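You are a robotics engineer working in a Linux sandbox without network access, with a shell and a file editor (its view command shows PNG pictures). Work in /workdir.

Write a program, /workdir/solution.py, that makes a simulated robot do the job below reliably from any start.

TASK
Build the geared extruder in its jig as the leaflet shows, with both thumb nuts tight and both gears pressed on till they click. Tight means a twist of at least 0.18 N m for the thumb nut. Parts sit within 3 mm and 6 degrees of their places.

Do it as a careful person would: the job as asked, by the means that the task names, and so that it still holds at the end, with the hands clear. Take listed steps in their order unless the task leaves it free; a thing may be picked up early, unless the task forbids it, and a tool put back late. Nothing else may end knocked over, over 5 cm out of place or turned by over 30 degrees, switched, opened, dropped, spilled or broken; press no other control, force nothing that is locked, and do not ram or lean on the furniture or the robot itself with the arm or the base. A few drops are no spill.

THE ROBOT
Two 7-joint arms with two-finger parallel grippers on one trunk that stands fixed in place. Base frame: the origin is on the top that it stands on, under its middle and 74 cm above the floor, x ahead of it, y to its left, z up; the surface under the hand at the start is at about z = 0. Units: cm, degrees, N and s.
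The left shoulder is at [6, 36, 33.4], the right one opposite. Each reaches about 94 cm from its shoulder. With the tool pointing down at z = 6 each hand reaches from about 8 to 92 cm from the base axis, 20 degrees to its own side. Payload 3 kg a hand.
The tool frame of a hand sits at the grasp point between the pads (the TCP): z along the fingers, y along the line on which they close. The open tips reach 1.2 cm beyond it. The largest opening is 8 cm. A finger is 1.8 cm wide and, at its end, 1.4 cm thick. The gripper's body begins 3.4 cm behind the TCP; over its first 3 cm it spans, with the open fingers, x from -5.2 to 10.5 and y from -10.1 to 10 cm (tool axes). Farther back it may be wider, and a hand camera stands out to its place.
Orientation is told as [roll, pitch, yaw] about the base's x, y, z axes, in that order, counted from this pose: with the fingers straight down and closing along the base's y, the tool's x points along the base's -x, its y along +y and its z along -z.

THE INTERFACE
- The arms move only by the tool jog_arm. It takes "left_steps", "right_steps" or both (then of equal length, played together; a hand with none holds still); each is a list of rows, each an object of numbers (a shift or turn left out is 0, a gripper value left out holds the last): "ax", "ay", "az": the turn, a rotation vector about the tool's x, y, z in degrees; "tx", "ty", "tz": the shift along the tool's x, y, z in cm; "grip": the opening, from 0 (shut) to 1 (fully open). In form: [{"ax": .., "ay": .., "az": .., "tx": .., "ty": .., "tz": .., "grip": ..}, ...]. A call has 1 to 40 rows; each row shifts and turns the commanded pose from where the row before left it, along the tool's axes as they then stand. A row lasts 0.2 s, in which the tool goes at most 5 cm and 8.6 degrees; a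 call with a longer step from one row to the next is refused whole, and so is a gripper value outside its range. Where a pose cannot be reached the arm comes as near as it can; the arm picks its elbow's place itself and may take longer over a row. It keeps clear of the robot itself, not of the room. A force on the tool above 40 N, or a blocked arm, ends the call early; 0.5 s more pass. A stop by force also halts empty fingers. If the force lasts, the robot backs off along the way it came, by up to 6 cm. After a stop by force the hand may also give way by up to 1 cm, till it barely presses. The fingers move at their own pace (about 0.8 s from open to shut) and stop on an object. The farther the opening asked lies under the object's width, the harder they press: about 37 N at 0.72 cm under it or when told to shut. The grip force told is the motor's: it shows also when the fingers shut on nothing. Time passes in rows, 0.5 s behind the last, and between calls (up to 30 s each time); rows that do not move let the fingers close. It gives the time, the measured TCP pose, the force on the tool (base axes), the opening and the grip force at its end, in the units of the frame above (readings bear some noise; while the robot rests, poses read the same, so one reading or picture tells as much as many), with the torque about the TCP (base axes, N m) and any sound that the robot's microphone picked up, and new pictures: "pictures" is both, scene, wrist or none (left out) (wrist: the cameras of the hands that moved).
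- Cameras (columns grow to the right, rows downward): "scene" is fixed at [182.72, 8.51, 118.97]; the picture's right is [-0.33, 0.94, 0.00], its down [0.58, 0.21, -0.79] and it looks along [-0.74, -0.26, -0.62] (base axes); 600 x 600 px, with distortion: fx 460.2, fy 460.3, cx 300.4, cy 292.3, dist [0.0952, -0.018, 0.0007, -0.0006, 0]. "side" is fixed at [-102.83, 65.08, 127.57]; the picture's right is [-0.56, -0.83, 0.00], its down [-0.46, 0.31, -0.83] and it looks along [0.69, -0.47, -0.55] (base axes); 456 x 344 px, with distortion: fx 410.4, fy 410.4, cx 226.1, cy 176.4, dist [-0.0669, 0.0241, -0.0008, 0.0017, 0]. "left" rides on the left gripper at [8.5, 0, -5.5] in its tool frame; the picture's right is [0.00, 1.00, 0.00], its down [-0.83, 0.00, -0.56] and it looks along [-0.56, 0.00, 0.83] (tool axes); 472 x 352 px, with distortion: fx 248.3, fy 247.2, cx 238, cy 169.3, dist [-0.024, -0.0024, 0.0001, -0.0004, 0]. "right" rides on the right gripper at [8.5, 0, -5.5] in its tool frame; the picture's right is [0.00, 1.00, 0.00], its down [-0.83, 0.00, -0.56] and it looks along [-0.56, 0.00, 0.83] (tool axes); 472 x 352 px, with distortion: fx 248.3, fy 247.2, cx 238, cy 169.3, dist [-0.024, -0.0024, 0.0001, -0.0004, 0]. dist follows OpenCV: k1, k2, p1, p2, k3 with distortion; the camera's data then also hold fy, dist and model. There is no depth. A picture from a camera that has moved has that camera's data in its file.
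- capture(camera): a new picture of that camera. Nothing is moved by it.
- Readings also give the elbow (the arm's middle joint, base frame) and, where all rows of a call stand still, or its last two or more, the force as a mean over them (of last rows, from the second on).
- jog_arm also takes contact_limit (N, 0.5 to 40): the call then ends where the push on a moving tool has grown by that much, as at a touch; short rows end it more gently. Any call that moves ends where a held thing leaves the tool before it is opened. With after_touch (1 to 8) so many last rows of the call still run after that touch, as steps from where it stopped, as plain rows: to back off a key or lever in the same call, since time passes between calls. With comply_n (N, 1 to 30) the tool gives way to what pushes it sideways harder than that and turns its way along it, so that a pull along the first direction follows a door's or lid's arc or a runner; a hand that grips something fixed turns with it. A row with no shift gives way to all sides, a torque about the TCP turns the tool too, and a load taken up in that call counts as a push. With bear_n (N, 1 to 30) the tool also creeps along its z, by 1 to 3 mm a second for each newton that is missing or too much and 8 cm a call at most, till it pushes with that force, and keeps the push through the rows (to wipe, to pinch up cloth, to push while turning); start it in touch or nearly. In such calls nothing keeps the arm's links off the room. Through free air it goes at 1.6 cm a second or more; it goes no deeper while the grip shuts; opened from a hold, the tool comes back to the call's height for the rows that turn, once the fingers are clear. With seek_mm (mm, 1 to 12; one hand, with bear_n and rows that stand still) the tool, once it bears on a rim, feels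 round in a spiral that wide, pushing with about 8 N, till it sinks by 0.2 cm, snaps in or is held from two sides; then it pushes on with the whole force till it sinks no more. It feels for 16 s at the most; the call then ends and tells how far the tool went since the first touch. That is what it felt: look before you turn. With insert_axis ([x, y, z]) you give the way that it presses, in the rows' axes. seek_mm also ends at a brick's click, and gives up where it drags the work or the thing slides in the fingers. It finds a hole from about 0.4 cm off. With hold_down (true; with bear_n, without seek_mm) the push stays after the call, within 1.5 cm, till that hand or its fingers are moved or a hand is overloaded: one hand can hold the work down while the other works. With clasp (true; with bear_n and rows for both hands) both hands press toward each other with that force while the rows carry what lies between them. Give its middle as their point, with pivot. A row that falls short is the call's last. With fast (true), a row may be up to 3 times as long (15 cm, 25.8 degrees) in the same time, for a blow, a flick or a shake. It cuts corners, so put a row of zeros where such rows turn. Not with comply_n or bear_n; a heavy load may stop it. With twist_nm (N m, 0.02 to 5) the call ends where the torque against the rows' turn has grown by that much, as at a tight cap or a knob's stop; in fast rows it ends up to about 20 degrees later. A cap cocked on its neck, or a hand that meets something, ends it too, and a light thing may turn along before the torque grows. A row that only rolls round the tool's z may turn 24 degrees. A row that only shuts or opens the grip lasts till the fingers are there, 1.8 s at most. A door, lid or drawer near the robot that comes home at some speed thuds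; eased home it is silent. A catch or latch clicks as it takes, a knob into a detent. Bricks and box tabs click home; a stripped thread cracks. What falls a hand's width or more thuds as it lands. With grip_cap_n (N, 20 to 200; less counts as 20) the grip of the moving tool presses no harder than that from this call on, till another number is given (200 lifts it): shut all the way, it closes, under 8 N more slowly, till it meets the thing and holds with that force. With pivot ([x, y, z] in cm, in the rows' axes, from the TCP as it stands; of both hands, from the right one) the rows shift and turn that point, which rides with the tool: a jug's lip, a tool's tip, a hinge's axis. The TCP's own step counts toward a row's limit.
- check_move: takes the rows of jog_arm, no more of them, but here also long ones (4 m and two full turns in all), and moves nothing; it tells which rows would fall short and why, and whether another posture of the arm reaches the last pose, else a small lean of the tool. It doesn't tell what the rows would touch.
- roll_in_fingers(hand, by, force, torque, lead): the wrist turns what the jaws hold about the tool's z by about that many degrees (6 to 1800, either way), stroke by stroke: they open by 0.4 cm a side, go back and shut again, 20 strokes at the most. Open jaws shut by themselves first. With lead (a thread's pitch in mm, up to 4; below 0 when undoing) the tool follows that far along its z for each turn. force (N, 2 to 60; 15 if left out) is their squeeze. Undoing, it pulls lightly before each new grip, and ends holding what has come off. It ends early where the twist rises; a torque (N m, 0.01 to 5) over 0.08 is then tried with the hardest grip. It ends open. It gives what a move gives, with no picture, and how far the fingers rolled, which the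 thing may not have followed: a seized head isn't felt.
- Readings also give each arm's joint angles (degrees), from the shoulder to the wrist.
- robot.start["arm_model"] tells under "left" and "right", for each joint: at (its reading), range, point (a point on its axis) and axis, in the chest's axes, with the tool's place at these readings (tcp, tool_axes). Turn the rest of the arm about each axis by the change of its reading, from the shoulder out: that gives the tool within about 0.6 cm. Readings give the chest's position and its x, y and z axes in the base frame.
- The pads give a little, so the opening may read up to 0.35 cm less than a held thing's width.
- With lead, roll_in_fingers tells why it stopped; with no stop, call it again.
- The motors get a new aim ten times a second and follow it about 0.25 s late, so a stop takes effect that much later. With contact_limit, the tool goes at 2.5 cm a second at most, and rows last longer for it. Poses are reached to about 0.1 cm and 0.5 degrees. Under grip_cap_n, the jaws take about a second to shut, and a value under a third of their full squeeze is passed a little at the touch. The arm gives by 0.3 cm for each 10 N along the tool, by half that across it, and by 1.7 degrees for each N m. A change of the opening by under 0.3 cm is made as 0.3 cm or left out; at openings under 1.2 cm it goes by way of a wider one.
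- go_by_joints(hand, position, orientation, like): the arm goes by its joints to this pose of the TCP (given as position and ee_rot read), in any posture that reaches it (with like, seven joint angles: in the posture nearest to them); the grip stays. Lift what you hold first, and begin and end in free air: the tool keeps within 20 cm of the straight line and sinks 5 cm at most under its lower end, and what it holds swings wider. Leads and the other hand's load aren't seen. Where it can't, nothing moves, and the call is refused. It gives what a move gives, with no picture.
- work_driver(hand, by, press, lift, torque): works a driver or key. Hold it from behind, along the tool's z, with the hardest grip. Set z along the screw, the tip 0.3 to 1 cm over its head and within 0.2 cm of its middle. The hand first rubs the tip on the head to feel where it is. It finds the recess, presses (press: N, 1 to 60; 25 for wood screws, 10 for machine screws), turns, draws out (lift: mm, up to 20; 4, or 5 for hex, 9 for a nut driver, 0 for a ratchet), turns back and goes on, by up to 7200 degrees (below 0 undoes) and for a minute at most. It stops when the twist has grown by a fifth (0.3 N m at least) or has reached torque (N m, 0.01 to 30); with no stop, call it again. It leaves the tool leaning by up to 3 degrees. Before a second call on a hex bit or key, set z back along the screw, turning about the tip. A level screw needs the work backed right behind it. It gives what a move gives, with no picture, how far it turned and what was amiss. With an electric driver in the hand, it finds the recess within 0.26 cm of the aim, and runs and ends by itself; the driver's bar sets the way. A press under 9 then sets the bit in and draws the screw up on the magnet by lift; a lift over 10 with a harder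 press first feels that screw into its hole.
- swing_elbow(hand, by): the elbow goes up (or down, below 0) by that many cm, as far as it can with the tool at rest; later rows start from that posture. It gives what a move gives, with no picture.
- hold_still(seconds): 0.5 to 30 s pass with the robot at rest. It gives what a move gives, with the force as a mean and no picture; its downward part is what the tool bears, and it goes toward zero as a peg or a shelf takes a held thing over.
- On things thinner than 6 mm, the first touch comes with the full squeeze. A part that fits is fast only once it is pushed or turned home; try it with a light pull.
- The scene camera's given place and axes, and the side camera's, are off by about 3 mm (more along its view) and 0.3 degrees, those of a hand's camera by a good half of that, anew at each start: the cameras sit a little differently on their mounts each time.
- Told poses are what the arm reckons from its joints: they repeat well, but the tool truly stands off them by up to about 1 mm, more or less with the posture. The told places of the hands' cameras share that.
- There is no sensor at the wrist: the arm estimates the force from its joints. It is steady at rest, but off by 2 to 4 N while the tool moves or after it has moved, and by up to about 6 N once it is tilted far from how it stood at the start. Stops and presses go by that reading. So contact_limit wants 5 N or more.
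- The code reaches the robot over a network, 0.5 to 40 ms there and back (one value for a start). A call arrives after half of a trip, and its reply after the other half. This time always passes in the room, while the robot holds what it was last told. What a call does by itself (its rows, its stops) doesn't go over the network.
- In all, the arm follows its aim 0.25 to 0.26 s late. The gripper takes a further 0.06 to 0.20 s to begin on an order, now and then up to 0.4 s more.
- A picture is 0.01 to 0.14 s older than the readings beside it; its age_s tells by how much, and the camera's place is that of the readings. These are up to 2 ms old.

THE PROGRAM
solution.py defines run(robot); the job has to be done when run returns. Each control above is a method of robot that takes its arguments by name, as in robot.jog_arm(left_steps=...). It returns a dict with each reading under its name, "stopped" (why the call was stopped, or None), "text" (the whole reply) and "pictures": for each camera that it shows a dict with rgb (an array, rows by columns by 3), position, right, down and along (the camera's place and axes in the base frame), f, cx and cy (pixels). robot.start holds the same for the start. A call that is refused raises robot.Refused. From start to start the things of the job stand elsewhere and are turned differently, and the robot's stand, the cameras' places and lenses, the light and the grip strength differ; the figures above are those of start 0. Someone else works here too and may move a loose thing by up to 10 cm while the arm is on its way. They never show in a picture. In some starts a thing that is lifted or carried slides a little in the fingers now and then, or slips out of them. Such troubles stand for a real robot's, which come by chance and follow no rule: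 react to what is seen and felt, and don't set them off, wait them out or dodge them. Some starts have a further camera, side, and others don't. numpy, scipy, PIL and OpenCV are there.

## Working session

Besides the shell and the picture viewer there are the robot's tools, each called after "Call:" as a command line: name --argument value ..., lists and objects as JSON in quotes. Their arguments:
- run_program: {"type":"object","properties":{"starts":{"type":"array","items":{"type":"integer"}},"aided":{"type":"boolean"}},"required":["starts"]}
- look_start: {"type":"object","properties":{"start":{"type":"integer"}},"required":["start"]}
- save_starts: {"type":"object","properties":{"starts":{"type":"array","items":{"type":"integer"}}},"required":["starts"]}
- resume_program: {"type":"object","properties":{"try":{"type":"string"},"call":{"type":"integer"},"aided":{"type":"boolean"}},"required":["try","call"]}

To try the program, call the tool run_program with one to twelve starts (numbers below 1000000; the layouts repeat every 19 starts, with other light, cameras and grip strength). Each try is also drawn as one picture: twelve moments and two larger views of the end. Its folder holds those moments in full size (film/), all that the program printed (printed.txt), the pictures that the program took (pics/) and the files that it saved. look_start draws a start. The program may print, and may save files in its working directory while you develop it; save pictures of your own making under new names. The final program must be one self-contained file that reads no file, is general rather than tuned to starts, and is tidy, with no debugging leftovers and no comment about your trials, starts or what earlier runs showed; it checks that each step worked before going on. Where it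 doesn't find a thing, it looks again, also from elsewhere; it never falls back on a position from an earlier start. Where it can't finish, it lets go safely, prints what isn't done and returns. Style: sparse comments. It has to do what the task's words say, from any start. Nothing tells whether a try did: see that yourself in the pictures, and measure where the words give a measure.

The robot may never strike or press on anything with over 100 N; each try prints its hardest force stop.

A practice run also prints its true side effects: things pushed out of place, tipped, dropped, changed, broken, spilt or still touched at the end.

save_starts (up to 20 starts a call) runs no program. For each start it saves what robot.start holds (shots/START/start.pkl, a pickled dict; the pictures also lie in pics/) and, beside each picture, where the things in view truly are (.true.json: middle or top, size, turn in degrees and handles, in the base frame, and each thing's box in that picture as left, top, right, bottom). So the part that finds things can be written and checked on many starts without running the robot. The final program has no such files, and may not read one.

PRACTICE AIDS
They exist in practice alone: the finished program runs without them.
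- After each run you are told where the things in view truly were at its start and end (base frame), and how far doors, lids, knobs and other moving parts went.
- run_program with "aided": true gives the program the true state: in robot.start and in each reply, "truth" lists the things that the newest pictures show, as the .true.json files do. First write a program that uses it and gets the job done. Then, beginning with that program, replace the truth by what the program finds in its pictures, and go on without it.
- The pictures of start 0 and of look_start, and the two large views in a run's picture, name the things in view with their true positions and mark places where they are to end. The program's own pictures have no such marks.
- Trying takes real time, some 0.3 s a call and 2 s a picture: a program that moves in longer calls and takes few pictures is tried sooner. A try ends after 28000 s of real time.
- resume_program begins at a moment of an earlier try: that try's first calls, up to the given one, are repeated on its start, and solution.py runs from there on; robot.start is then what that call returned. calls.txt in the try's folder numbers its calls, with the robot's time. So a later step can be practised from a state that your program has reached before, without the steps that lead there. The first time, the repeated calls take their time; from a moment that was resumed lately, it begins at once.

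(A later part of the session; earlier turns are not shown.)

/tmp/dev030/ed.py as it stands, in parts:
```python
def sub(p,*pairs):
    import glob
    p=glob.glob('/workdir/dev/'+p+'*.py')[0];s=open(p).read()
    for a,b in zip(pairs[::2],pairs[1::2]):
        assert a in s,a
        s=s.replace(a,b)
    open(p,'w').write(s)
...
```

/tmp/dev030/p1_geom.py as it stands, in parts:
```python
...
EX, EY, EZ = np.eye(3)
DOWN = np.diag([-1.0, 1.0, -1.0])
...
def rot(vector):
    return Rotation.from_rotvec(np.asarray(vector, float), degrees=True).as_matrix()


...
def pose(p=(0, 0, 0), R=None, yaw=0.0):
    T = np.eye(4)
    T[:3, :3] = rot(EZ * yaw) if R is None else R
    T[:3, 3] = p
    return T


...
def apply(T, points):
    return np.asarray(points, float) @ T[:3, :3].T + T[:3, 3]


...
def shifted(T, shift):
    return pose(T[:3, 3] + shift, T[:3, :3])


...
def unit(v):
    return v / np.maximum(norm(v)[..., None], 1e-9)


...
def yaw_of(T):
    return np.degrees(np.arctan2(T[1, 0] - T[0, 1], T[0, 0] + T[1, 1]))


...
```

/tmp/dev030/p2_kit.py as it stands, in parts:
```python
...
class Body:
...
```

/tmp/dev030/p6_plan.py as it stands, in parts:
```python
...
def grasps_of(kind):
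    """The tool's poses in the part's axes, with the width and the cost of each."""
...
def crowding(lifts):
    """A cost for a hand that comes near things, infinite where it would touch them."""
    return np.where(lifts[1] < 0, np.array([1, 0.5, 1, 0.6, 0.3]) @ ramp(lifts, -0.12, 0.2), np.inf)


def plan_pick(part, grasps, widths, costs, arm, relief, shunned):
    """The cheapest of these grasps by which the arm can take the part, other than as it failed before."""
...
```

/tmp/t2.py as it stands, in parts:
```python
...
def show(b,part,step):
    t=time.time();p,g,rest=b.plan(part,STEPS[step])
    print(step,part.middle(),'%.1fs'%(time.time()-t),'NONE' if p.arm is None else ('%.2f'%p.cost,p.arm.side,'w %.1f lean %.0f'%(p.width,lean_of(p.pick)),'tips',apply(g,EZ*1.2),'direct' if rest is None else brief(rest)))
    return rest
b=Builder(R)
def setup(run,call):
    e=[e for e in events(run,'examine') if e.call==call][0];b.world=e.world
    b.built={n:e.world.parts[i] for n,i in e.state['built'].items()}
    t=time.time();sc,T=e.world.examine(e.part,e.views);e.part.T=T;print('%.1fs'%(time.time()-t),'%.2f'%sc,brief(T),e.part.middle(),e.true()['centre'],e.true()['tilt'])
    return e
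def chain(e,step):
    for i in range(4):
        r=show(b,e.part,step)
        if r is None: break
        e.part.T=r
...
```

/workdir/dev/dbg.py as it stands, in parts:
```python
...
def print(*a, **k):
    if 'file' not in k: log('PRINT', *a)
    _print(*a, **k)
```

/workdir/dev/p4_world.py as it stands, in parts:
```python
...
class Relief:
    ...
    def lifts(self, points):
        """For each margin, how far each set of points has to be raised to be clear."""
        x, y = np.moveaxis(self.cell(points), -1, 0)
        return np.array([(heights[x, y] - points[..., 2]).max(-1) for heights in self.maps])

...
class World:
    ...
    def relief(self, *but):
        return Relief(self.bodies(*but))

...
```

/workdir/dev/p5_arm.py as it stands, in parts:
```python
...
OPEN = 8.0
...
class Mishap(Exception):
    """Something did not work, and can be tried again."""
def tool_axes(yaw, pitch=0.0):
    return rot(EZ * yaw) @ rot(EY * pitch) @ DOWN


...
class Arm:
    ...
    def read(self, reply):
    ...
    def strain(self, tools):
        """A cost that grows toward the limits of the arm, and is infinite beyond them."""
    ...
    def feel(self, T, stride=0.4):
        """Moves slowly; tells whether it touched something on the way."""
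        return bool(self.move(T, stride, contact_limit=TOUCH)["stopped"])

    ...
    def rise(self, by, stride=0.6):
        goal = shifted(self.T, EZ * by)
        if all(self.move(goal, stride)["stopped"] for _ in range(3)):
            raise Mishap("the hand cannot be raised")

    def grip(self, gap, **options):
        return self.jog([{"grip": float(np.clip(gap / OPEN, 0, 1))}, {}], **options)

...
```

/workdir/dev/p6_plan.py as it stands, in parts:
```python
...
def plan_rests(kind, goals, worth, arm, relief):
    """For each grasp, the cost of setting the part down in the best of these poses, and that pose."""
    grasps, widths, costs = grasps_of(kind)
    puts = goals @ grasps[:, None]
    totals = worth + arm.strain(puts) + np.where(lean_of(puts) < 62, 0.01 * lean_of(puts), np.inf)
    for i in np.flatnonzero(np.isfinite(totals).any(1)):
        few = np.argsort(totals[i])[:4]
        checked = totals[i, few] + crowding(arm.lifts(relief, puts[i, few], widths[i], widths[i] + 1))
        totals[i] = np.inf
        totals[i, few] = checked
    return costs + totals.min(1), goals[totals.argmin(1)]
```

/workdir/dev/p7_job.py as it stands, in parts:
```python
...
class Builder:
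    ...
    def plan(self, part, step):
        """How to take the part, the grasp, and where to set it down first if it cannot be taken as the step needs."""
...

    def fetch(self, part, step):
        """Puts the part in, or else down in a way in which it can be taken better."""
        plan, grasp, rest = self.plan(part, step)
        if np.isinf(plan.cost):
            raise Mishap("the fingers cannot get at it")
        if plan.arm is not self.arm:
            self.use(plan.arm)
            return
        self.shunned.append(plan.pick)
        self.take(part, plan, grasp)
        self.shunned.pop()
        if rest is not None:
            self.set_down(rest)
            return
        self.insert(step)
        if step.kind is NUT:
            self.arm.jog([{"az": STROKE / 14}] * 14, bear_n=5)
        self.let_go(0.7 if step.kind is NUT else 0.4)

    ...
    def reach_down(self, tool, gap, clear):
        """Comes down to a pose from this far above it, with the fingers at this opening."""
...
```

```bash
cd /workdir && cat dev/p4_world.py dev/hooks.py; cat /tmp/t2.py; cat dev/mk.py
```

```text
# ---------------------------------------------------------------- what is where

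WANTED = (COVER, WHEEL, IDLER, GUIDE, BEARING, BEARING, SHAFT, PINION, SPRING, NUT, NUT, MOTOR)
HOLDERS = {BEARING: [(22.5, -9, 0.8), (28, -9, 0.8)], SHAFT: [(16.5, -9, 0.18)], COVER: [(0, -15, 1.0)]}
PATCHES = {WHEEL: (8, 70), IDLER: (1.5, 20), GUIDE: (0.5, 6), BEARING: (0.5, 4), SHAFT: (0.3, 2.5), PINION: (1.5, 9),
           SPRING: (0.6, 5), COVER: (15, 120), MOTOR: (0.5, 35), NUT: (1.5, 14)}


def find_frame(view):
    """The frame's pose and the score for it: it is the large grey thing on the wood."""
    found = []
    for place in view.blobs("grey", BOARD + DECK, 50, 220):
        sights = [Sight(view, FRAME, place, [])]
        shifts = lattice((3.5, 3.5, 0), 0.25)
        tries = [match(sights, pose([*place[:2], BOARD], R), shifts) for R in FRAME.upright]
        found += [climb(sights, T, [EZ], [EX, EY], (2, 1)) for _, T in sorted(tries, key=lambda t: -t[0])[:4]]
    return best_of(found)


class Relief:
    """The height of whatever stands on the table, as it is and widened by each of the margins."""
    CELL, CORNER, SIZE = 0.1, np.array([-10, -50]), np.array([1150, 900])
    MARGINS = (0, 1, 2, 4, 10)

    def __init__(self, bodies):
        heights = np.zeros(self.SIZE, np.float32)
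        for radius, top in ((4.5, 6), (2.5, 99)):  # the robot's camera pole
            cv2.circle(heights, self.cell(np.zeros(2))[::-1].tolist(), int(radius / self.CELL), top, -1)
        for body in bodies:
            for solid in body.shape.solids:
                corners = apply(body.T, solid[2])
                (x0, y0), (x1, y1) = self.cell(corners.min(0)), self.cell(corners.max(0)) + 1
                eye = np.r_[corners.mean(0)[:2], 1e4]
                x, y = np.mgrid[x0:x1, y0:y1] * self.CELL
                rays = np.stack([x + self.CORNER[0], y + self.CORNER[1], 0 * x], -1) - eye
                hit = body.shape.cast(apply(inv(body.T), eye), rays @ body.T[:3, :3], solid)[..., 0]
                heights[x0:x1, y0:y1] = np.maximum(heights[x0:x1, y0:y1], eye[2] * (1 - hit))
        self.maps = [heights]
        for more in np.diff(self.MARGINS):
            self.maps.append(cv2.dilate(self.maps[-1], disc(more)))

    def cell(self, points):
        return np.rint((points[..., :2] - self.CORNER) / self.CELL).astype(int).clip(0, self.SIZE - 1)

    def lifts(self, points):
        """For each margin, how far each set of points has to be raised to be clear."""
        x, y = np.moveaxis(self.cell(points), -1, 0)
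        return np.array([(heights[x, y] - points[..., 2]).max(-1) for heights in self.maps])

    def to_rest(self, points):
        """How far a thing has to be raised so as neither to float nor to be sunk in the table or the board."""
        ground = min(self.maps[0][tuple(self.cell(points).T)].min(), BOARD)
        return np.clip(0, ground - points[:, 2].min() - 0.1, self.lifts(points)[2] + 0.1)


class World:
    def __init__(self, kit):
        self.frame, self.board = Body(FRAME, kit), Body(KIT_BOARD, kit)
        self.leaflet = Body(LEAFLET, kit @ pose((0, -27, -0.4)))
        self.parts = []

    def bodies(self, *but):
        return [b for b in [self.frame, self.board, self.leaflet] + self.parts if b not in but]

    def relief(self, *but):
        return Relief(self.bodies(*but))

    def loose(self, kind=None):
        return [p for p in self.parts if p.seat is None and kind in (None, p.kind)]

    def move_kit(self, T):
        self.frame.T = T
        for part in self.parts:
            if part.seat is not None:
                part.T = T @ part.seat

    def beyond_board(self, place):
        x, y, _ = apply(inv(self.board.T), place)
        return max(abs(x) - 34, abs(y + 7.5) - 17)

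    @staticmethod
    def resting(kind, place, R, ground):
        """The part with its middle over this place, lying on the ground."""
        T = pose(place - R @ kind.shape.middle(), R)
        return shifted(T, EZ * (ground - apply(T, kind.shape.corners)[:, 2].min()))

    def sights(self, views, kind, place, *but):
        opaque = [b for b in self.bodies(*but) if b.kind is not COVER]
        return [Sight(v, kind, place, opaque) for v in views if v.shows(v.project(place)) and v.depth(place) > 3]

    def hidden_share(self, part, eye):
        """How much of the part other things hide from this eye."""
        points = apply(part.T, thinned(part.shape.wire, 24))
        near = [b for b in self.bodies(part, self.board) if b.kind is not COVER
                and norm(b.middle() - part.middle()) < b.shape.radius() + 6]
        hidden = [b.shape.hides(apply(inv(b.T), points), apply(inv(b.T), eye)) for b in near]
        return np.any(hidden, 0).mean()

    def fit_furniture(self, views):
        sights = [Sight(v, KIT_BOARD, self.board.middle(), [self.frame]) for v in views]
        self.board.T = refine(sights, self.board.T, spread=(0.3, 0.3, 0.02, 0.01, 0.01, 1), reaches=(4, 3, 2, 2))
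        sights = [Sight(v, LEAFLET, self.leaflet.middle(), []) for v in views]
        for reach, step in ((8, 0.4), (2, 0.2)):
            shifts = lattice((reach, reach / 2, 0), step) @ self.board.T[:3, :3].T
            yaws = np.arange(-4, 4.1) * reach / 8
            self.leaflet.T = best_of(match(sights, self.leaflet.T @ pose(yaw=a), shifts) for a in yaws)[1]
        self.leaflet.T = refine(sights, self.leaflet.T, spread=(3, 3, 0.02, 0.02, 0.02, 3), reaches=(9, 7, 5, 4, 3, 2))

    def track(self, body, views, reach=0.3, turn=0.1):
        """Follows a small sideways shift of a body; gives the score and the pose."""
        sights = self.sights(views, body.kind, body.middle(), body)
        if not sights:
            return 0.0, body.T
        _, T = match(sights, body.T, lattice((reach, reach, 0), 0.05))
        T = refine(sights, T, body.T, (reach / 6, reach / 6, 0.001, 0.005, 0.005, turn), reaches=(3, 2, 2, 1.5))
        return match(sights, T)[0], T

    def follow_frame(self, views):
        score, T = self.track(self.frame, views)
        if score > FRAME.sure:
            self.move_kit(T)

    def seeds(self, kind, views, relief, fallen):
        """Places where something of the kind's colour lies on the table, the board or the kit."""
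        known = [b for b in self.bodies(self.board) if b.kind is not COVER]
        if fallen:
            known = [b for b in known if b.kind.colour in (None, kind.colour)]
        places = []
        for view in views:
            for end in view.blobs(kind.colour, 0.8, *PATCHES[kind], known):
                ray = np.linspace(view.T[:3, 3], end, 300)
                place = ray[np.argmax(relief.lifts(ray[:, None])[0] > -0.9)]
                if self.beyond_board(place) < 30 and all(norm(place - p) > 1 for p in places):
                    places.append(place)
        return places

    def spot(self, kind, views, dismissed=(), fallen=False):
        """The likeliest pose of a part of this kind that is not yet known, with its score."""
        others = [p.middle() for p in self.parts if p.kind is kind] + list(dismissed)
        best = 0.0, None
        for holder in HOLDERS.get(kind, ()):
            T = self.board.T @ pose(holder)
            place = apply(T, kind.shape.middle())
            sights = self.sights(views, kind, place)
            if sights and all(norm(place - p) > 1.5 for p in others):
                best = best_of([best, match(sights, T, lattice((0.3, 0.3, 0), 0.06))])
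        if best[0] > kind.sure:
            return 1.0, best[1]
        reach = 3.0 if kind is MOTOR else 0.8 + 0.25 * kind.shape.radius()
        relief = self.relief()
        for place in self.seeds(kind, views, relief, fallen):
            nearest = sorted(views, key=lambda v: norm(v.project(place) - v.centre))[:3]
            sights = self.sights(nearest, kind, place)
            shifts = lattice((reach, reach, 0.45 * (len(sights) > 1)), 0.15)
            turns = (kind.upright + kind.fallen * fallen) * bool(sights)
            tries = [match(sights, self.resting(kind, place, R, place[2] - 0.85), shifts) for R in turns]
            for score, T in sorted(tries, key=lambda t: -t[0])[:2]:
                if score > 0.6 * max(best[0], kind.sure):
                    score, T = climb(sights, T, [EX, EY, EZ], [EX, EY, EZ][:1 + min(len(sights), 2)], (14, 7))
                    if all(norm(apply(T, kind.shape.middle()) - p) > 1.5 for p in others):
                        unsupported = abs(relief.lifts(apply(T, kind.shape.wire))[0])
                        seen = max(sight.share(T) for sight in sights)
                        best = best_of([best, (score * ramp(unsupported, 2.5, 0.7) * ramp(seen, 0, 0.55), T)])
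        return best

    def examine(self, part, views):
        """The part's pose in close views, with the score for it."""
        kind, sights = part.kind, self.sights(views, part.kind, part.middle(), part)
        if not sights:
            return 0.0, part.T
        relief = self.relief(part)

        def fits(start, turns, reach):
            shifts = lattice((reach, reach, 0.35 * reach), reach / 8)
            _, T = best_of(match(sights, turned(kind.shape, start, R), shifts) for R in turns)
            free = refine(sights, climb(sights, T, [EX, EY, EZ], [EX, EY, EZ], (12, 5))[1])
            flat = refine(sights, kind.levelled(free), spread=(1, 1, 1, 0.01, 0.01, 10))
            lying = shifted(flat, EZ * relief.to_rest(apply(flat, kind.shape.wire)))
            _, lying = match(sights, lying, lattice((0.5, 0.5, 0), 0.05))
            lying = refine(sights, lying, spread=(1, 1, 0.001, 0.01, 0.01, 10))
            for T, doubt in ((flat, 0), (lying, 0.01), (free, 0.02 + (norm(rotvec(flat @ inv(free))[:2]) < 4))):
                doubt += (0.25 if part.worked else 0.08) * (kind.tilt(T, part.T) > 135)
                doubt += 0.3 * min(abs(relief.to_rest(apply(T, kind.shape.wire))), 0.4)
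                yield match(sights, T)[0] - doubt, T

        groups = [turns for turns in ([part.T[:3, :3]], kind.upright, kind.fallen) if turns]
        found = [fit for turns in groups for fit in fits(part.T, turns, 0.8)]
        score, T = best_of(found)
        if score < 2.2 * kind.sure:
            groups += [[rot(S[:3, 0] * lean) @ T[:3, :3] for S in spins(12)] for lean in (25, 50)]
            found += [(score - 0.02, T) for turns in groups[1:] for score, T in fits(part.T, turns, 1.5)]
        return best_of(found)
@hook(Builder, '__init__')
def _(orig, b, robot): orig(b, robot); D['b'] = b
@hook(Arm, 'look')
def _(orig, a):
    v = orig(a); v.meta = (D.setdefault('pics', 0), a.T, a.gap, a.side, np.median(a.woods, 0)); D['pics'] += 1; return v
def event(name, part, views):
    b = D['b']; EVENTS.append((name, b.world.parts.index(part) if part in b.world.parts else getattr(part, 'name', None), [v.meta for v in views], dump(b), D['truth']))
@hook(Builder, 'advance')
def _(orig, b, part, step):
    if b.entered(part, step): log('MISFIT', np.array(misfit(part, b.seat_of(step))), 'kit', brief(inv(b.world.frame.T) @ part.T))
    return orig(b, part, step)
@hook(Builder, 'locate')
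def _(orig, b, *a):
    keep(b); pickle.dump(EVENTS, open('events.pkl', 'wb'))
    if time.time() - D['t0'] > LIMIT: log('TIME LIMIT'); raise SystemExit
    return orig(b, *a)
for _n in ('press', 'tighten', 'square_idler', 'centre_spring', 'right_guide', 'recover', 'search', 'caught', 'set_down'):
    @hook(Builder, _n)
    def _(orig, b, *a, n=_n): log('>>', n); return orig(b, *a)
@hook(World, 'examine')
def _(orig, w, part, views):
    event('examine', part, views)
    sc, T = orig(w, part, views); log('examine', part.kind.name, '%.2f' % sc, brief(T), terr(part.kind, T)); snap('ex', views, [(part, T)]); return sc, T
@hook(World, 'spot')
def _(orig, w, kind, *a, **k):
    event('spot', kind, a[0]); sc, T = orig(w, kind, *a, **k); log('spot', kind.name, '%.2f' % sc, brief(T) if T is not None else None); return sc, T
@hook(World, 'track')
def _(orig, w, body, views, *a, **k):
    event('track', body, views); sc, T = orig(w, body, views, *a, **k); log('track', body.kind.name, '%.2f' % sc, 'moved', T[:3, 3] - body.T[:3, 3], '%.1f' % yaw_of(T @ inv(body.T)))
    load = D['b'].arm.load
    snap('tr', views, ([(load, load.T)] if load else []) + [(body, T)]); return sc, T
@hook(Arm, 'feel')
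def _(orig, a, T, *r):
    o = orig(a, T, *r); D.setdefault('errs', []).append(np.rint(np.r_[(a.T[:3, 3] - T[:3, 3]) * 100, norm(rotvec(a.T @ inv(T))) * 10]).astype(int).tolist()); return o
@hook(Arm, 'settle')
def _(orig, a, *r):
    D['errs'] = []; o = orig(a, *r); log('settle', *D['errs']); return o
@hook(Builder, 'calibrate')
def _(orig, b, *r):
    orig(b, *r); log('calibrated', b.arm.side, brief(b.world.frame.T), 'mount', b.arm.mount[:3, 3])
@hook(Builder, 'plan')
def _(orig, b, *a):
    p, g, rest = orig(b, *a)
    if p.arm is None: log('plan NONE'); return p, g, rest
    log('plan %.2f' % p.cost, p.arm.side, 'gap %.1f yaw %.0f lean %.0f' % (p.gap, yaw_of(p.pick[:3, :3] @ DOWN), lean_of(p.pick)), 'direct' if rest is None else 'tips %s via ' % apply(g, EZ * 1.2) + brief(rest)); return p, g, rest
@hook(Builder, 'check_load')
def _(orig, b, view):
    a = b.arm; event('load', a.load, [view]); h = a.held; r = orig(b, view); p = a.load; m = p.shape.middle()
    log('load gap %.2f' % a.gap, 'score %.2f' % match(b.world.sights([view], p.kind, p.middle(), p), p.T)[0], 'change', apply(a.held, m) - apply(h, m), rotvec(a.held @ inv(h)), terr(p.kind, p.T)); snap('ld', [view], [(p, p.T)]); return r
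@hook(Builder, 'insert')
def _(orig, b, step, *a):
    keep(b); r = orig(b, step, *a); log('inserted', r, 'at', brief(inv(b.seat_of(step)) @ b.arm.T @ b.arm.held)); return r
@hook(Builder, 'build')
def _(orig, b, step):
    D['order'] = D.get('order', -1) + 1
    if D['order'] < D.get('skip', 0): return
    if D['order'] >= STOP: raise SystemExit
    log('=== STEP', D['order'], step.name, 'real %.0f' % (time.time() - D['t0'])); return orig(b, step)
@hook(Builder, 'find_kit')
def _(orig, b):
    if STATE: restore(b, pickle.loads(zlib.decompress(base64.b64decode(STATE))))
    else: orig(b)
    if 'experiment' in globals(): experiment(b); raise SystemExit
_run = run
def run(robot):
    try: _run(Spy(robot))
    except SystemExit: pass
    except Exception as e: traceback.print_exc(file=LOG); print(repr(e))
    pickle.dump(EVENTS, open('events.pkl', 'wb')); print('built', len(D['b'].built))
    if D['b'].world: keep(D['b'])
    log('END real %.0f cpu %.0f' % (time.time() - D['t0'], time.process_time()), 'built', len(D['b'].built))
exec(open('/workdir/dev/off.py').read())
import time
class R: start=pickle.load(open('/workdir/shots/0/start.pkl','rb'))
def show(b,part,step):
    t=time.time();p,g,rest=b.plan(part,STEPS[step])
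    print(step,part.middle(),'%.1fs'%(time.time()-t),'NONE' if p.arm is None else ('%.2f'%p.cost,p.arm.side,'w %.1f lean %.0f'%(p.width,lean_of(p.pick)),'tips',apply(g,EZ*1.2),'direct' if rest is None else brief(rest)))
    return rest
b=Builder(R)
def setup(run,call):
    e=[e for e in events(run,'examine') if e.call==call][0];b.world=e.world
    b.built={n:e.world.parts[i] for n,i in e.state['built'].items()}
    t=time.time();sc,T=e.world.examine(e.part,e.views);e.part.T=T;print('%.1fs'%(time.time()-t),'%.2f'%sc,brief(T),e.part.middle(),e.true()['centre'],e.true()['tilt'])
    return e
def chain(e,step):
    for i in range(4):
        r=show(b,e.part,step)
        if r is None: break
        e.part.T=r
if __name__=='__main__':
  for run,call in (('030_start21',118),('030_start21',137),('030_start34',109),('030_start34',148)): chain(setup(run,call),'idler arm')
"""mk.py [final] [stop=N] [state=runs/x/stateNNN.pkl] [exp=file]"""
import sys,glob,base64,zlib
a=dict((x.split('=')+[1])[:2] for x in sys.argv[1:])
s=''.join(open(f).read() for f in sorted(glob.glob('/workdir/dev/p[0-9]_*.py')))
if 'final' not in a:
    s+=open('/workdir/dev/dbg.py').read()+'LIMIT=%s\n'%a.get('limit',4500)+'STOP=%s\nSTATE=%r\n'%(a.get('stop',99),base64.b64encode(zlib.compress(open(a['state'],'rb').read())) if 'state' in a else None)+open('/workdir/dev/hooks.py').read()
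    if 'exp' in a: s+=open(a['exp']).read()
open('/workdir/solution.py','w').write(s);compile(s,'solution','exec');print(len(s.splitlines()),'lines')
import os,runpy,ast,builtins
os.chdir('/tmp');g=runpy.run_path('/workdir/solution.py');t=ast.parse(s)
stored={n.id for n in ast.walk(t) if isinstance(n,ast.Name) and not isinstance(n.ctx,ast.Load)}|{n.arg for n in ast.walk(t) if isinstance(n,ast.arg)}|{n.name for n in ast.walk(t) if isinstance(n,(ast.FunctionDef,ast.ExceptHandler))}
bad={n.id for n in ast.walk(t) if isinstance(n,ast.Name)}-stored-set(g)-set(dir(builtins))-{'experiment'}
attrs=stored|{n.attr for n in ast.walk(t) if isinstance(n,ast.Attribute) and isinstance(n.ctx,ast.Store)}
bad|={n.attr for n in ast.walk(t) if isinstance(n,ast.Attribute) and ast.unparse(n.value) in('self','arm','self.arm','world','self.world','part')}-attrs
print('loads; undefined:',bad)
```

```bash
cd /workdir && cat dev/p1_geom.py | sed -n 1,196p
```

```text
"""Builds the geared extruder in its jig, guided by the two wrist cameras. Units: cm, degrees, N."""
from collections import namedtuple
from functools import lru_cache, partial
from itertools import product

import cv2
import numpy as np
from scipy.spatial.transform import Rotation

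EX, EY, EZ = np.eye(3)
DOWN = np.diag([-1.0, 1.0, -1.0])


# ---------------------------------------------------------------- poses

def rot(vector):
    return Rotation.from_rotvec(np.asarray(vector, float), degrees=True).as_matrix()


def rotvec(R):
    return Rotation.from_matrix(R[:3, :3]).as_rotvec(degrees=True)


def pose(p=(0, 0, 0), R=None, yaw=0.0):
    T = np.eye(4)
    T[:3, :3] = rot(EZ * yaw) if R is None else R
    T[:3, 3] = p
    return T


def inv(T):
    return pose(-T[:3, :3].T @ T[:3, 3], T[:3, :3].T)


def apply(T, points):
    return np.asarray(points, float) @ T[:3, :3].T + T[:3, 3]


def apply_each(poses, points):
    return points @ poses[:, :3, :3].transpose(0, 2, 1) + poses[:, None, :3, 3]


def shifted(T, shift):
    return pose(T[:3, 3] + shift, T[:3, :3])


def norm(v):
    return np.linalg.norm(v, axis=-1)


def unit(v):
    return v / np.maximum(norm(v)[..., None], 1e-9)


def wrap(angle, period=360.0):
    return (angle + period / 2) % period - period / 2


def yaw_of(T):
    return np.degrees(np.arctan2(T[1, 0] - T[0, 1], T[0, 0] + T[1, 1]))


def angle_between(a, b):
    return np.degrees(np.arctan2(norm(np.cross(a, b)), np.dot(a, b)))


def swing(a, b):
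    """The shortest rotation that takes direction a to direction b."""
    return rot(unit(np.cross(a, b) + 1e-8 * EX) * angle_between(a, b))


def best_of(scored):
    return max(scored, key=lambda item: item[0], default=(0.0, None))


def blend(A, B, s):
    return pose(A[:3, 3] + s * (B[:3, 3] - A[:3, 3]), A[:3, :3] @ rot(s * rotvec(inv(A) @ B)))


# ---------------------------------------------------------------- shapes

def circle(radius, n, x=0.0, y=0.0, phase=0.0):
    a = np.radians(phase) + np.arange(n) * 2 * np.pi / n
    return np.c_[x + radius * np.cos(a), y + radius * np.sin(a)]


def rectangle(x0, x1, y0, y1):
    return np.array([[x0, y0], [x1, y0], [x1, y1], [x0, y1]], float)


def level(outline, z):
    return np.c_[outline, np.full(len(outline), z)]


class Shape:
    """A union of convex solids, with the edges by which a camera sees it."""

    def __init__(self, spacing=0.15):
        self.spacing = spacing
        self.solids, self.tinted, self.barrels, self.starts = [], [], [], []
        self.points = self.tangents = self.normals = self.corners = self.wire = np.zeros((0, 3))
        self.offsets = np.zeros(0)

    def _edge(self, points, tangents):
        self.points = np.r_[self.points, points]
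        self.tangents = np.r_[self.tangents, np.broadcast_to(unit(tangents), points.shape)]

    def _run(self, a, b):
        n = max(1, int(norm(b - a) / self.spacing + 0.37))
        return a + (b - a) * ((np.arange(n) + 0.8) / (n + 0.6))[:, None]

    def line(self, a, b):
        a, b = np.asarray(a, float), np.asarray(b, float)
        self._edge(self._run(a, b), b - a)

    def loop(self, corners):
        for a, b in zip(corners, np.roll(corners, -1, 0)):
            self.line(a, b)

    def ring(self, radius, z, x=0.0, y=0.0, at=np.eye(4)):
        n = max(8, int(2 * np.pi * radius / self.spacing + 0.37))
        points = apply(at, level(circle(radius, n, x, y), z))
        self._edge(points, np.roll(points, -1, 0) - np.roll(points, 1, 0))

    def prism(self, outline, z0, z1, at=np.eye(4), edges="tbs", tint=False):
        """Edges: t(op), b(ottom), s(ides). A tinted solid has the colour that marks the part."""
        low, high = apply(at, level(outline, z0)), apply(at, level(outline, z1))
        up = at[:3, 2]
        normals = np.r_[unit(np.cross(np.roll(low, -1, 0) - low, up)), [up, -up]]
        offsets = np.sum(normals * np.r_[low, high[:1], low[:1]], 1)
        self.solids.append((normals, offsets, np.r_[low, high]))
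        self.tinted.append(tint)
        self.starts.append(len(self.normals))
        self.normals, self.offsets = np.r_[self.normals, normals], np.r_[self.offsets, offsets]
        self.corners = np.r_[self.corners, low, high]
        ends = zip(np.r_[high, low, high], np.r_[np.roll(high, 1, 0), np.roll(low, 1, 0), low])
        self.wire = np.concatenate([self.wire] + [np.linspace(a, b, 2 + int(norm(b - a) / 0.4)) for a, b in ends])
        self.wire = self.wire[np.unique(np.round(self.wire / 0.15), axis=0, return_index=True)[1]]
        if "t" in edges:
            self.loop(high)
        if "b" in edges:
            self.loop(low)
        if "s" in edges:
            for a, b in zip(low, high):
                self.line(a, b)

    def box(self, x0, x1, y0, y1, z0, z1, **options):
        self.prism(rectangle(x0, x1, y0, y1), z0, z1, **options)

    def cylinder(self, radius, z0, z1, x=0.0, y=0.0, at=np.eye(4), edges="tbs", tint=False):
        self.prism(circle(radius, 12 if radius < 0.7 else 24, x, y), z0, z1, at, "", tint)
        if "t" in edges:
            self.ring(radius, z1, x, y, at)
        if "b" in edges:
            self.ring(radius, z0, x, y, at)
        if "s" in edges:
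            self.barrels.append((self._run(*apply(at, [[x, y, z0], [x, y, z1]])), at[:3, 2], radius))

    def edges_from(self, eye):
        points, tangents = [self.points], [self.tangents]
        for core, axis, radius in self.barrels:
            out = eye - core[0]
            out = out - axis * (out @ axis)
            c = min(radius / max(norm(out), 1e-6), 1.0)
            for side in (1, -1):
                points.append(core + radius * (c * unit(out) + side * np.sqrt(1 - c * c) * np.cross(axis, unit(out))))
                tangents.append(np.broadcast_to(axis, core.shape))
        return np.concatenate(points), np.concatenate(tangents)

    def hides(self, points, eye, grow=-0.015):
        room = self.offsets + grow - points @ self.normals.T
        rate = (eye - points) @ self.normals.T
        t = room / np.where(np.abs(rate) < 1e-9, 1e-9, rate)
        enter = np.maximum.reduceat(np.where(rate <= -1e-9, t, 0), self.starts, 1)
        leave = np.minimum.reduceat(np.where(rate > -1e-9, t, 1), self.starts, 1)
        return (enter.clip(0) < leave.clip(None, 1)).any(1)

    def cast(self, eye, rays, solid=None):
        """How far along each ray each solid (or the given one) is met; infinite where it is missed."""
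        normals, offsets, starts = (self.normals, self.offsets, self.starts) if solid is None else (*solid[:2], [0])
        rate = rays @ normals.T
        t = (offsets - normals @ eye) / np.where(np.abs(rate) < 1e-9, 1e-9, rate)
        enter = np.maximum.reduceat(np.where(rate <= -1e-9, t, 0), starts, -1)
        leave = np.minimum.reduceat(np.where(rate > -1e-9, t, np.inf), starts, -1)
        return np.where((enter < leave) & (enter > 0), enter, np.inf)

    def distance(self, points):
        """About how far each point is outside the shape; below zero inside it."""
        return np.maximum.reduceat(points @ self.normals.T - self.offsets, self.starts, -1).min(-1)

    def middle(self):
        return (self.corners.min(0) + self.corners.max(0)) / 2

    def radius(self):
        return norm(self.corners - self.middle()).max()
```

```bash
cd /workdir && cat dev/ed.py dev/dbg.py dev/off.py; ls runs/030_start33 | head -80 | tr '\n' ' '
```

```text
def sub(p,*pairs):
    import glob
    p=glob.glob('/workdir/dev/'+p+'*.py')[0];s=open(p).read()
    for a,b in zip(pairs[::2],pairs[1::2]):
        assert a in s,a
        s=s.replace(a,b)
    open(p,'w').write(s)
def between(p,a,b,new):
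    import glob
    p=glob.glob('/workdir/dev/'+p+'*.py')[0];s=open(p).read();i=s.index(a);j=s.index(b,i+1) if b else len(s)
    open(p,'w').write(s[:i]+new+s[j:])


# ================================================================ development hooks
import pickle, time, base64, zlib, traceback
from PIL import Image
np.set_printoptions(precision=2, suppress=True, linewidth=200)
D = dict(calls=0, truth={}, n=0, t0=time.time(), clock=0, b=None)
NM = {'motor': 'extruder motor', 'bearing': 'sealed bearing', 'spring': 'idler spring'}
KINDS = {k.name: k for k in WANTED}
LOG = open('log.txt', 'w', buffering=1); EVENTS = []
def log(*a): print('[%d %.0f]' % (D['calls'], D['clock']), ' '.join(' '.join(map(str, a)).split()).replace('[ ', '[').replace(' ]', ']').replace(',', ''), file=LOG)
class Spy:
    def __init__(s, r):
        s.r = r; s.start = dict(r.start); s.Refused = r.Refused
        if STATE: s.start['pictures'] = {k: dict(position=[0, 0, 0], right=EX, down=EY, along=EZ) for k in ('left', 'right')}
    def __getattr__(s, name):
        def call(**k):
            o = getattr(s.r, name)(**k); D['calls'] += 1; D['clock'] = o.get('clock', D['clock']); D['last'] = o
            tr = o.get('truth')
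            if tr and o.get('pictures'): D['truth'] = tr['things'] if isinstance(tr, dict) else tr
            known = ('stops so', 'stopped', 'text', 'clock', 'pictures', 'truth', 'chest', 'head')
            std = ('position', 'ee_rot', 'ft_force', 'wrist_torque', 'finger_gap', 'grasp_force', 'joint angles', 'elbow')
            extra = {a: b for a, b in o.items() if not a.startswith(known) and not a.endswith(std) and 'mean' not in a and 'joints allow' not in a}
            if o['stopped'] or extra or 'seek_mm' in k or k.get('bear_n') in (1, 30) or name != 'jog_arm':
                if name == 'swing_elbow': extra = {}
                h = k.get('hand') or ('left' if 'left_steps' in k else 'right')
                log('   ', name[:4] * (name != 'jog_arm'), {a: b for a, b in k.items() if 'steps' not in a and (a, b) != ('contact_limit', 6)} or '', ('TOUCH' if 'as much as was asked' in o['stopped'] else 'SANK' if 'it sank' in o['stopped'] else 'STOP:' + o['stopped'][:150]) if o['stopped'] else '', {a[-22:]: b for a, b in extra.items()} or '',
                    'p', o.get(h + '_position'), 'F', o.get(h + '_ft_force'), 'Tz', o.get(h + '_wrist_torque', [0] * 3)[2], 'gap', o.get(h + '_finger_gap'), o.get(h + '_joint angles') if 'reach' in str(extra) else '')
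            for a in D['b'].arms if D['b'] else ():
                if a.side + '_steps' in k or k.get('hand') == a.side:
                    a.read(o); u = unit(a._wrist(a.T)[0] - a.shoulder); sw = angle_between(np.cross(u, EZ), np.cross(u, a.elbow - a.shoulder))
                    if sw > 30 or abs(a.joints[4]) > 60: log('ELBOW', a.side, '%.0f' % sw, a.T[:3, 3].round(), 'bend %.0f %.0f' % a.bend(a.T), np.rint(a.joints).astype(int))
            return o
        return call
def snap(tag, views, bodies, centre=None, size=130):
    D['n'] += 1; ims = []
    W = D['b'].world
    for v in views:
        im = cv2.resize(v.image.clip(0, 255).astype(np.uint8), None, fx=2, fy=2, interpolation=cv2.INTER_CUBIC)
        for (b, T), col in zip(bodies, ((0, 255, 255), (255, 0, 255), (0, 255, 0))):
            for p in Sight(v, b.kind, b.middle(), [o for o in W.bodies(b) if o.kind is not COVER], 8).edges(T)[1]:
                x, y = np.rint((p + .5) * 2 - .5).astype(int); im[y:y + 2, x:x + 2] = col
        c = (v.project(apply(bodies[0][1], bodies[0][0].shape.middle())).clip(size, v.size - size) * 2).astype(int)
        ims.append(im[c[1] - 2 * size:c[1] + 2 * size, c[0] - 2 * size:c[0] + 2 * size])
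    if ims: Image.fromarray(np.concatenate(ims, 1)).save('d%03d_%s.jpg' % (D['calls'], tag), quality=88)
def brief(T): return '%s yaw %.1f tilt %.1f' % (T[:3, 3], yaw_of(T), angle_between(EZ, T[:3, 2]))
def terr(kind, T):
    c = [t for t in D['truth'] if t['name'] == NM.get(kind.name, kind.name)]
    if not c: return ''
    m = apply(T, kind.shape.middle()); t = min(c, key=lambda t: norm(m - t['centre']))
    return '| true %s yaw %s tilt %s err %s' % (t['centre'], t.get('yaw'), t.get('tilt'), m - t['centre'])
def hook(cls, name):
    def deco(f):
        orig = getattr(cls, name)
        setattr(cls, name, lambda *a, **k: f(orig, *a, **k))
    return deco
def dump(b):
    w = b.world
    return dict(calls=D['calls'], frame=w.frame.T, board=w.board.T, leaflet=w.leaflet.T, arm=b.arms.index(b.arm),
                parts=[(p.kind.name, p.T, p.seat) for p in w.parts], built={n: w.parts.index(p) for n, p in b.built.items()}, order=D.get('order', 0), worked=[p.worked for p in w.parts],
                arms=[(a.mount, a.calibrated, a.woods, w.parts.index(a.load) if a.load else None, a.held) for a in b.arms])
def restore(b, s):
    w = b.world = World(s['frame']); w.board.T = s['board']; w.leaflet.T = s['leaflet']; b.arm = b.arms[s['arm']]; D['calls'] = s['calls']
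    for n, T, seat in s['parts']:
        w.parts.append(Body(KINDS[n], T)); w.parts[-1].seat = seat
    b.built = {n: w.parts[i] for n, i in s['built'].items()}; D['skip'] = s['order']
    for p, p.worked in zip(w.parts, s['worked']): pass
    for a, (a.mount, a.calibrated, a.woods, load, a.held) in zip(b.arms, s['arms']):
        a.load = None if load is None else w.parts[load]
    b.arm.width = b.arm.gap
def keep(b): pickle.dump(dump(b), open('state%03d.pkl' % D['calls'], 'wb'))
#HOOKS
_print = print
def print(*a, **k):
    if 'file' not in k: log('PRINT', *a)
    _print(*a, **k)
"""offline replay: exec this. events(run) -> list of Ev(name, part, views, world, truth, call, load)"""
import glob,pickle,sys,types
sys.path.insert(0,'/workdir/dev')
for _f in sorted(glob.glob('/workdir/dev/p[0-9]_*.py')): exec(compile(open(_f).read(),_f,'exec'))
from util import load,tile,save
np.set_printoptions(precision=2,suppress=True,linewidth=200)
KINDS={k.name:k for k in WANTED}
NM = {'motor': 'extruder motor', 'bearing': 'sealed bearing', 'spring': 'idler spring'}
def mkworld(s):
    w=World(s['frame']);w.board.T=s['board'];w.leaflet.T=s['leaflet']
    for n,T,seat in s['parts']:
        w.parts.append(Body(KINDS[n],T));w.parts[-1].seat=seat
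    return w
class Ev:
    def __init__(s,run,pics,e):
        s.run=run;s.name,pi,s.metas,s.state,s.truth=e;s.pics=pics;s.world=mkworld(s.state);s.call=s.state['calls']
        s.part=s.world.parts[pi] if isinstance(pi,int) else s.world.frame if pi is None else None
        s.kind=s.part.kind if s.part else KINDS[pi]
    @property
    def views(s):
        if not hasattr(s,'_v'): s._v=[View(load(s.pics[i]),T,gap,s.state['arms'][side=='right'][0],wood) for i,T,gap,side,wood in s.metas]
        return s._v
    def true(s,T=None,kind=None):
        kind=kind or s.kind;T=s.part.T if T is None else T
        c=[t for t in s.truth if t['name']==NM.get(kind.name,kind.name)];m=apply(T,kind.shape.middle())
        return min(c,key=lambda t:norm(m-t['centre'])) if c else None
def events(run,name=None,kind=None):
    d='/workdir/runs/'+run;ev=pickle.load(open(d+'/events.pkl','rb'))
    pics=sorted([f for f in glob.glob(d+'/pics/*.png') if '/000_' not in f and ('left' in f or 'right' in f)],key=lambda f:int(f.split('/')[-1].split('_')[0]))
    import json
    P=np.array([json.load(open(f[:-3]+'json'))['position'] for f in pics]);ms={m[0]:m for e in ev for m in e[2]};found={};off=0
    for i in sorted(ms):
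        while norm(P[i+off]-apply(ms[i][1],CAMERA))>.8: off+=1
        found[i]=pics[i+off]
    pics=found
    out=[Ev(run,pics,e) for e in ev if name in (None,e[0])]
    return [e for e in out if kind in (None,e.kind)]
def brief(T): return '%s yaw %.1f tilt %.1f' % (T[:3, 3], yaw_of(T), angle_between(EZ, T[:3, 2]))
def draw(v,centre,r,items=(),px=400,text=''):
    """items: (sight,T)"""
    c=v.project(np.asarray(centre,float));k=px/(2*r);M=np.array([[k,0,px/2-k*c[0]],[0,k,px/2-k*c[1]]])
    im=cv2.warpAffine(v.image.clip(0,255).astype(np.uint8),M,(px,px),flags=cv2.INTER_CUBIC)
    for (sg,T),col in zip(items,[(0,255,255),(255,0,255),(0,255,0)]*5):
        for p in sg.edges(T)[1]:
            x,y=np.rint(M@np.r_[p,1]).astype(int)
            if 0<x<px and 0<y<px: im[y-1:y+1,x-1:x+1]=col
    cv2.putText(im,text,(3,14),0,.5,(255,255,255),1);return im
calls.txt d026_ex.jpg d028_tr.jpg d034_ld.jpg d036_ld.jpg d036_tr.jpg d046_ex.jpg d046_tr.jpg d050_ex.jpg d052_tr.jpg d058_ld.jpg d060_ld.jpg d060_tr.jpg d070_ex.jpg d070_tr.jpg d083_ex.jpg d083_tr.jpg d087_ex.jpg d089_tr.jpg d095_ld.jpg d097_ld.jpg d097_tr.jpg d106_ex.jpg d106_tr.jpg d110_ex.jpg d112_tr.jpg d118_ld.jpg d126_ex.jpg d134_ex.jpg d137_tr.jpg d143_ld.jpg d145_ld.jpg d145_tr.jpg d154_ex.jpg d154_tr.jpg d168_ex.jpg d170_tr.jpg d176_ld.jpg d178_ld.jpg d178_tr.jpg d188_ex.jpg d188_tr.jpg d201_ex.jpg d201_tr.jpg d205_ex.jpg d205_tr.jpg d219_ex.jpg d219_tr.jpg d224_ex.jpg d226_tr.jpg d232_ld.jpg d234_ld.jpg d234_tr.jpg d239_ld.jpg d239_tr.jpg d248_ex.jpg d248_tr.jpg d252_ex.jpg d254_tr.jpg d260_ld.jpg d262_ld.jpg d262_tr.jpg d271_ex.jpg d271_tr.jpg d275_ex.jpg d277_tr.jpg d283_ld.jpg d291_ex.jpg d291_tr.jpg d299_ex.jpg d299_tr.jpg d306_ex.jpg d306_tr.jpg d313_ex.jpg d313_tr.jpg d320_ex.jpg d320_tr.jpg d327_ex.jpg d327_tr.jpg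 d334_ex.jpg 
```

```bash
cd /workdir && cat > /tmp/e1.py <<'EOF'
exec(open('dev/ed.py').read())
sub('p6','''    return costs + totals.min(1), goals[totals.argmin(1)]
''','''    return costs + totals.min(1), goals[totals.argmin(1)]


def pushes(part, arm, relief):
    """Ways to slide the part with the shut fingers: the cost of then taking it, and the tool's first and last pose."""
    wire, middle = apply(part.T, part.shape.wire), part.middle()
    for bearing, far in product(yaw_of(part.T) + np.arange(0, 360, 45), (3, 6, 11)):
        axes = rot(EZ * bearing)
        along, across, _ = ((wire - middle) @ axes).T
        start = middle + axes @ (along[np.abs(across) < 1.5].min() - 2.3, 0, wire[:, 2].min() + 1.4 - middle[2])
        shifts = np.arange(0, far + 1.1, 0.5)[:, None] * axes[:, 0]
        if relief.lifts(wire + shifts[2:, None])[0].max() > 0.25:
            continue
        ways = np.array([[pose(start + s, tool_axes(bearing + turn)) for s in shifts] for turn in (0, 90, 180, 270)])
        costs = [np.max(arm.strain(way) + crowding(arm.lifts(relief, way, 0, 0))) for way in ways]
        if np.isfinite(min(costs)):
            then = plan_pick(Body(part.kind, shifted(part.T, far * axes[:, 0])), *grasps_of(part.kind), arm, relief, [])
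            yield (then.cost + 0.3 * min(costs) + 0.02 * far, *ways[np.argmin(costs), [0, -1]])
''')
sub('p7','''    def fetch(self, part, step):''','''    def nudge(self, part):
        """Slides a part that the fingers cannot get round to a freer place."""
        arm = self.arm
        options = [push for push in pushes(part, arm, self.world.relief(part)) if np.isfinite(push[0])]
        if not options:
            raise Mishap("the fingers cannot get at it")
        _, start, end = min(options, key=lambda push: push[0])
        self.reach_down(start, 0, 2)
        arm.feel(end, 0.3)
        part.T = shifted(part.T, (arm.T - start)[:3, 3] * 0.9)
        arm.feel(shifted(arm.T, unit((start - end)[:3, 3]) * 0.5))
        arm.rise(6)
        arm.grip(OPEN)

    def fetch(self, part, step):''','''        if np.isinf(plan.cost):
            raise Mishap("the fingers cannot get at it")
''','''        if np.isinf(plan.cost):
            self.nudge(part)
            return
''')
s=open('dev/hooks.py').read().replace("'caught', 'set_down')","'caught', 'set_down', 'nudge')");open('dev/hooks.py','w').write(s)
EOF
python3 /tmp/e1.py && cat > /tmp/t3.py <<'EOF'
__name__='x'
exec(open('/tmp/t2.py').read())
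e=setup('030_start33',299)
show(b,e.part,'cover plate')
t=time.time()
o=list(pushes(e.part,b.arms[0],b.world.relief(e.part)));print(time.time()-t)
for c,s,en in o: print('%.2f'%c,s[:3,3],en[:3,3],yaw_of(s[:3,:3]@DOWN))
c,s,en=min(o,key=lambda p:p[0]);e.part.T=shifted(e.part.T,(en-s)[:3,3]*.9);chain(e,'cover plate')
EOF
OMP_NUM_THREADS=1 python3 /tmp/t3.py; ls runs/030_start33/state*
```

```text
3.1s 0.43 [48.12 -2.18  0.8 ] yaw 0.1 tilt 0.0 [48.12 -2.18  1.1 ] [48.2, -2.1, 1.1] 0
cover plate [48.12 -2.18  1.1 ] 3.2s NONE
0.6664130687713623
inf [38.02 -2.19  2.2 ] [42.02 -2.18  2.2 ] -89.92805373016125
inf [58.22 -2.16  2.2 ] [54.22 -2.17  2.2 ] -89.92805373016118
cover plate [51.72 -2.17  1.1 ] 2.9s NONE
runs/030_start33/state021.pkl
runs/030_start33/state034.pkl
runs/030_start33/state042.pkl
runs/030_start33/state046.pkl
runs/030_start33/state058.pkl
runs/030_start33/state066.pkl
runs/030_start33/state079.pkl
runs/030_start33/state083.pkl
runs/030_start33/state095.pkl
runs/030_start33/state102.pkl
runs/030_start33/state106.pkl
runs/030_start33/state118.pkl
runs/030_start33/state122.pkl
runs/030_start33/state143.pkl
runs/030_start33/state150.pkl
runs/030_start33/state154.pkl
runs/030_start33/state176.pkl
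runs/030_start33/state184.pkl
runs/030_start33/state197.pkl
runs/030_start33/state201.pkl
runs/030_start33/state215.pkl
runs/030_start33/state219.pkl
runs/030_start33/state232.pkl
runs/030_start33/state244.pkl
runs/030_start33/state248.pkl
runs/030_start33/state260.pkl
runs/030_start33/state267.pkl
runs/030_start33/state271.pkl
runs/030_start33/state283.pkl
runs/030_start33/state287.pkl
runs/030_start33/state302.pkl
runs/030_start33/state309.pkl
runs/030_start33/state316.pkl
runs/030_start33/state323.pkl
runs/030_start33/state330.pkl
runs/030_start33/state337.pkl
runs/030_start33/state345.pkl
```

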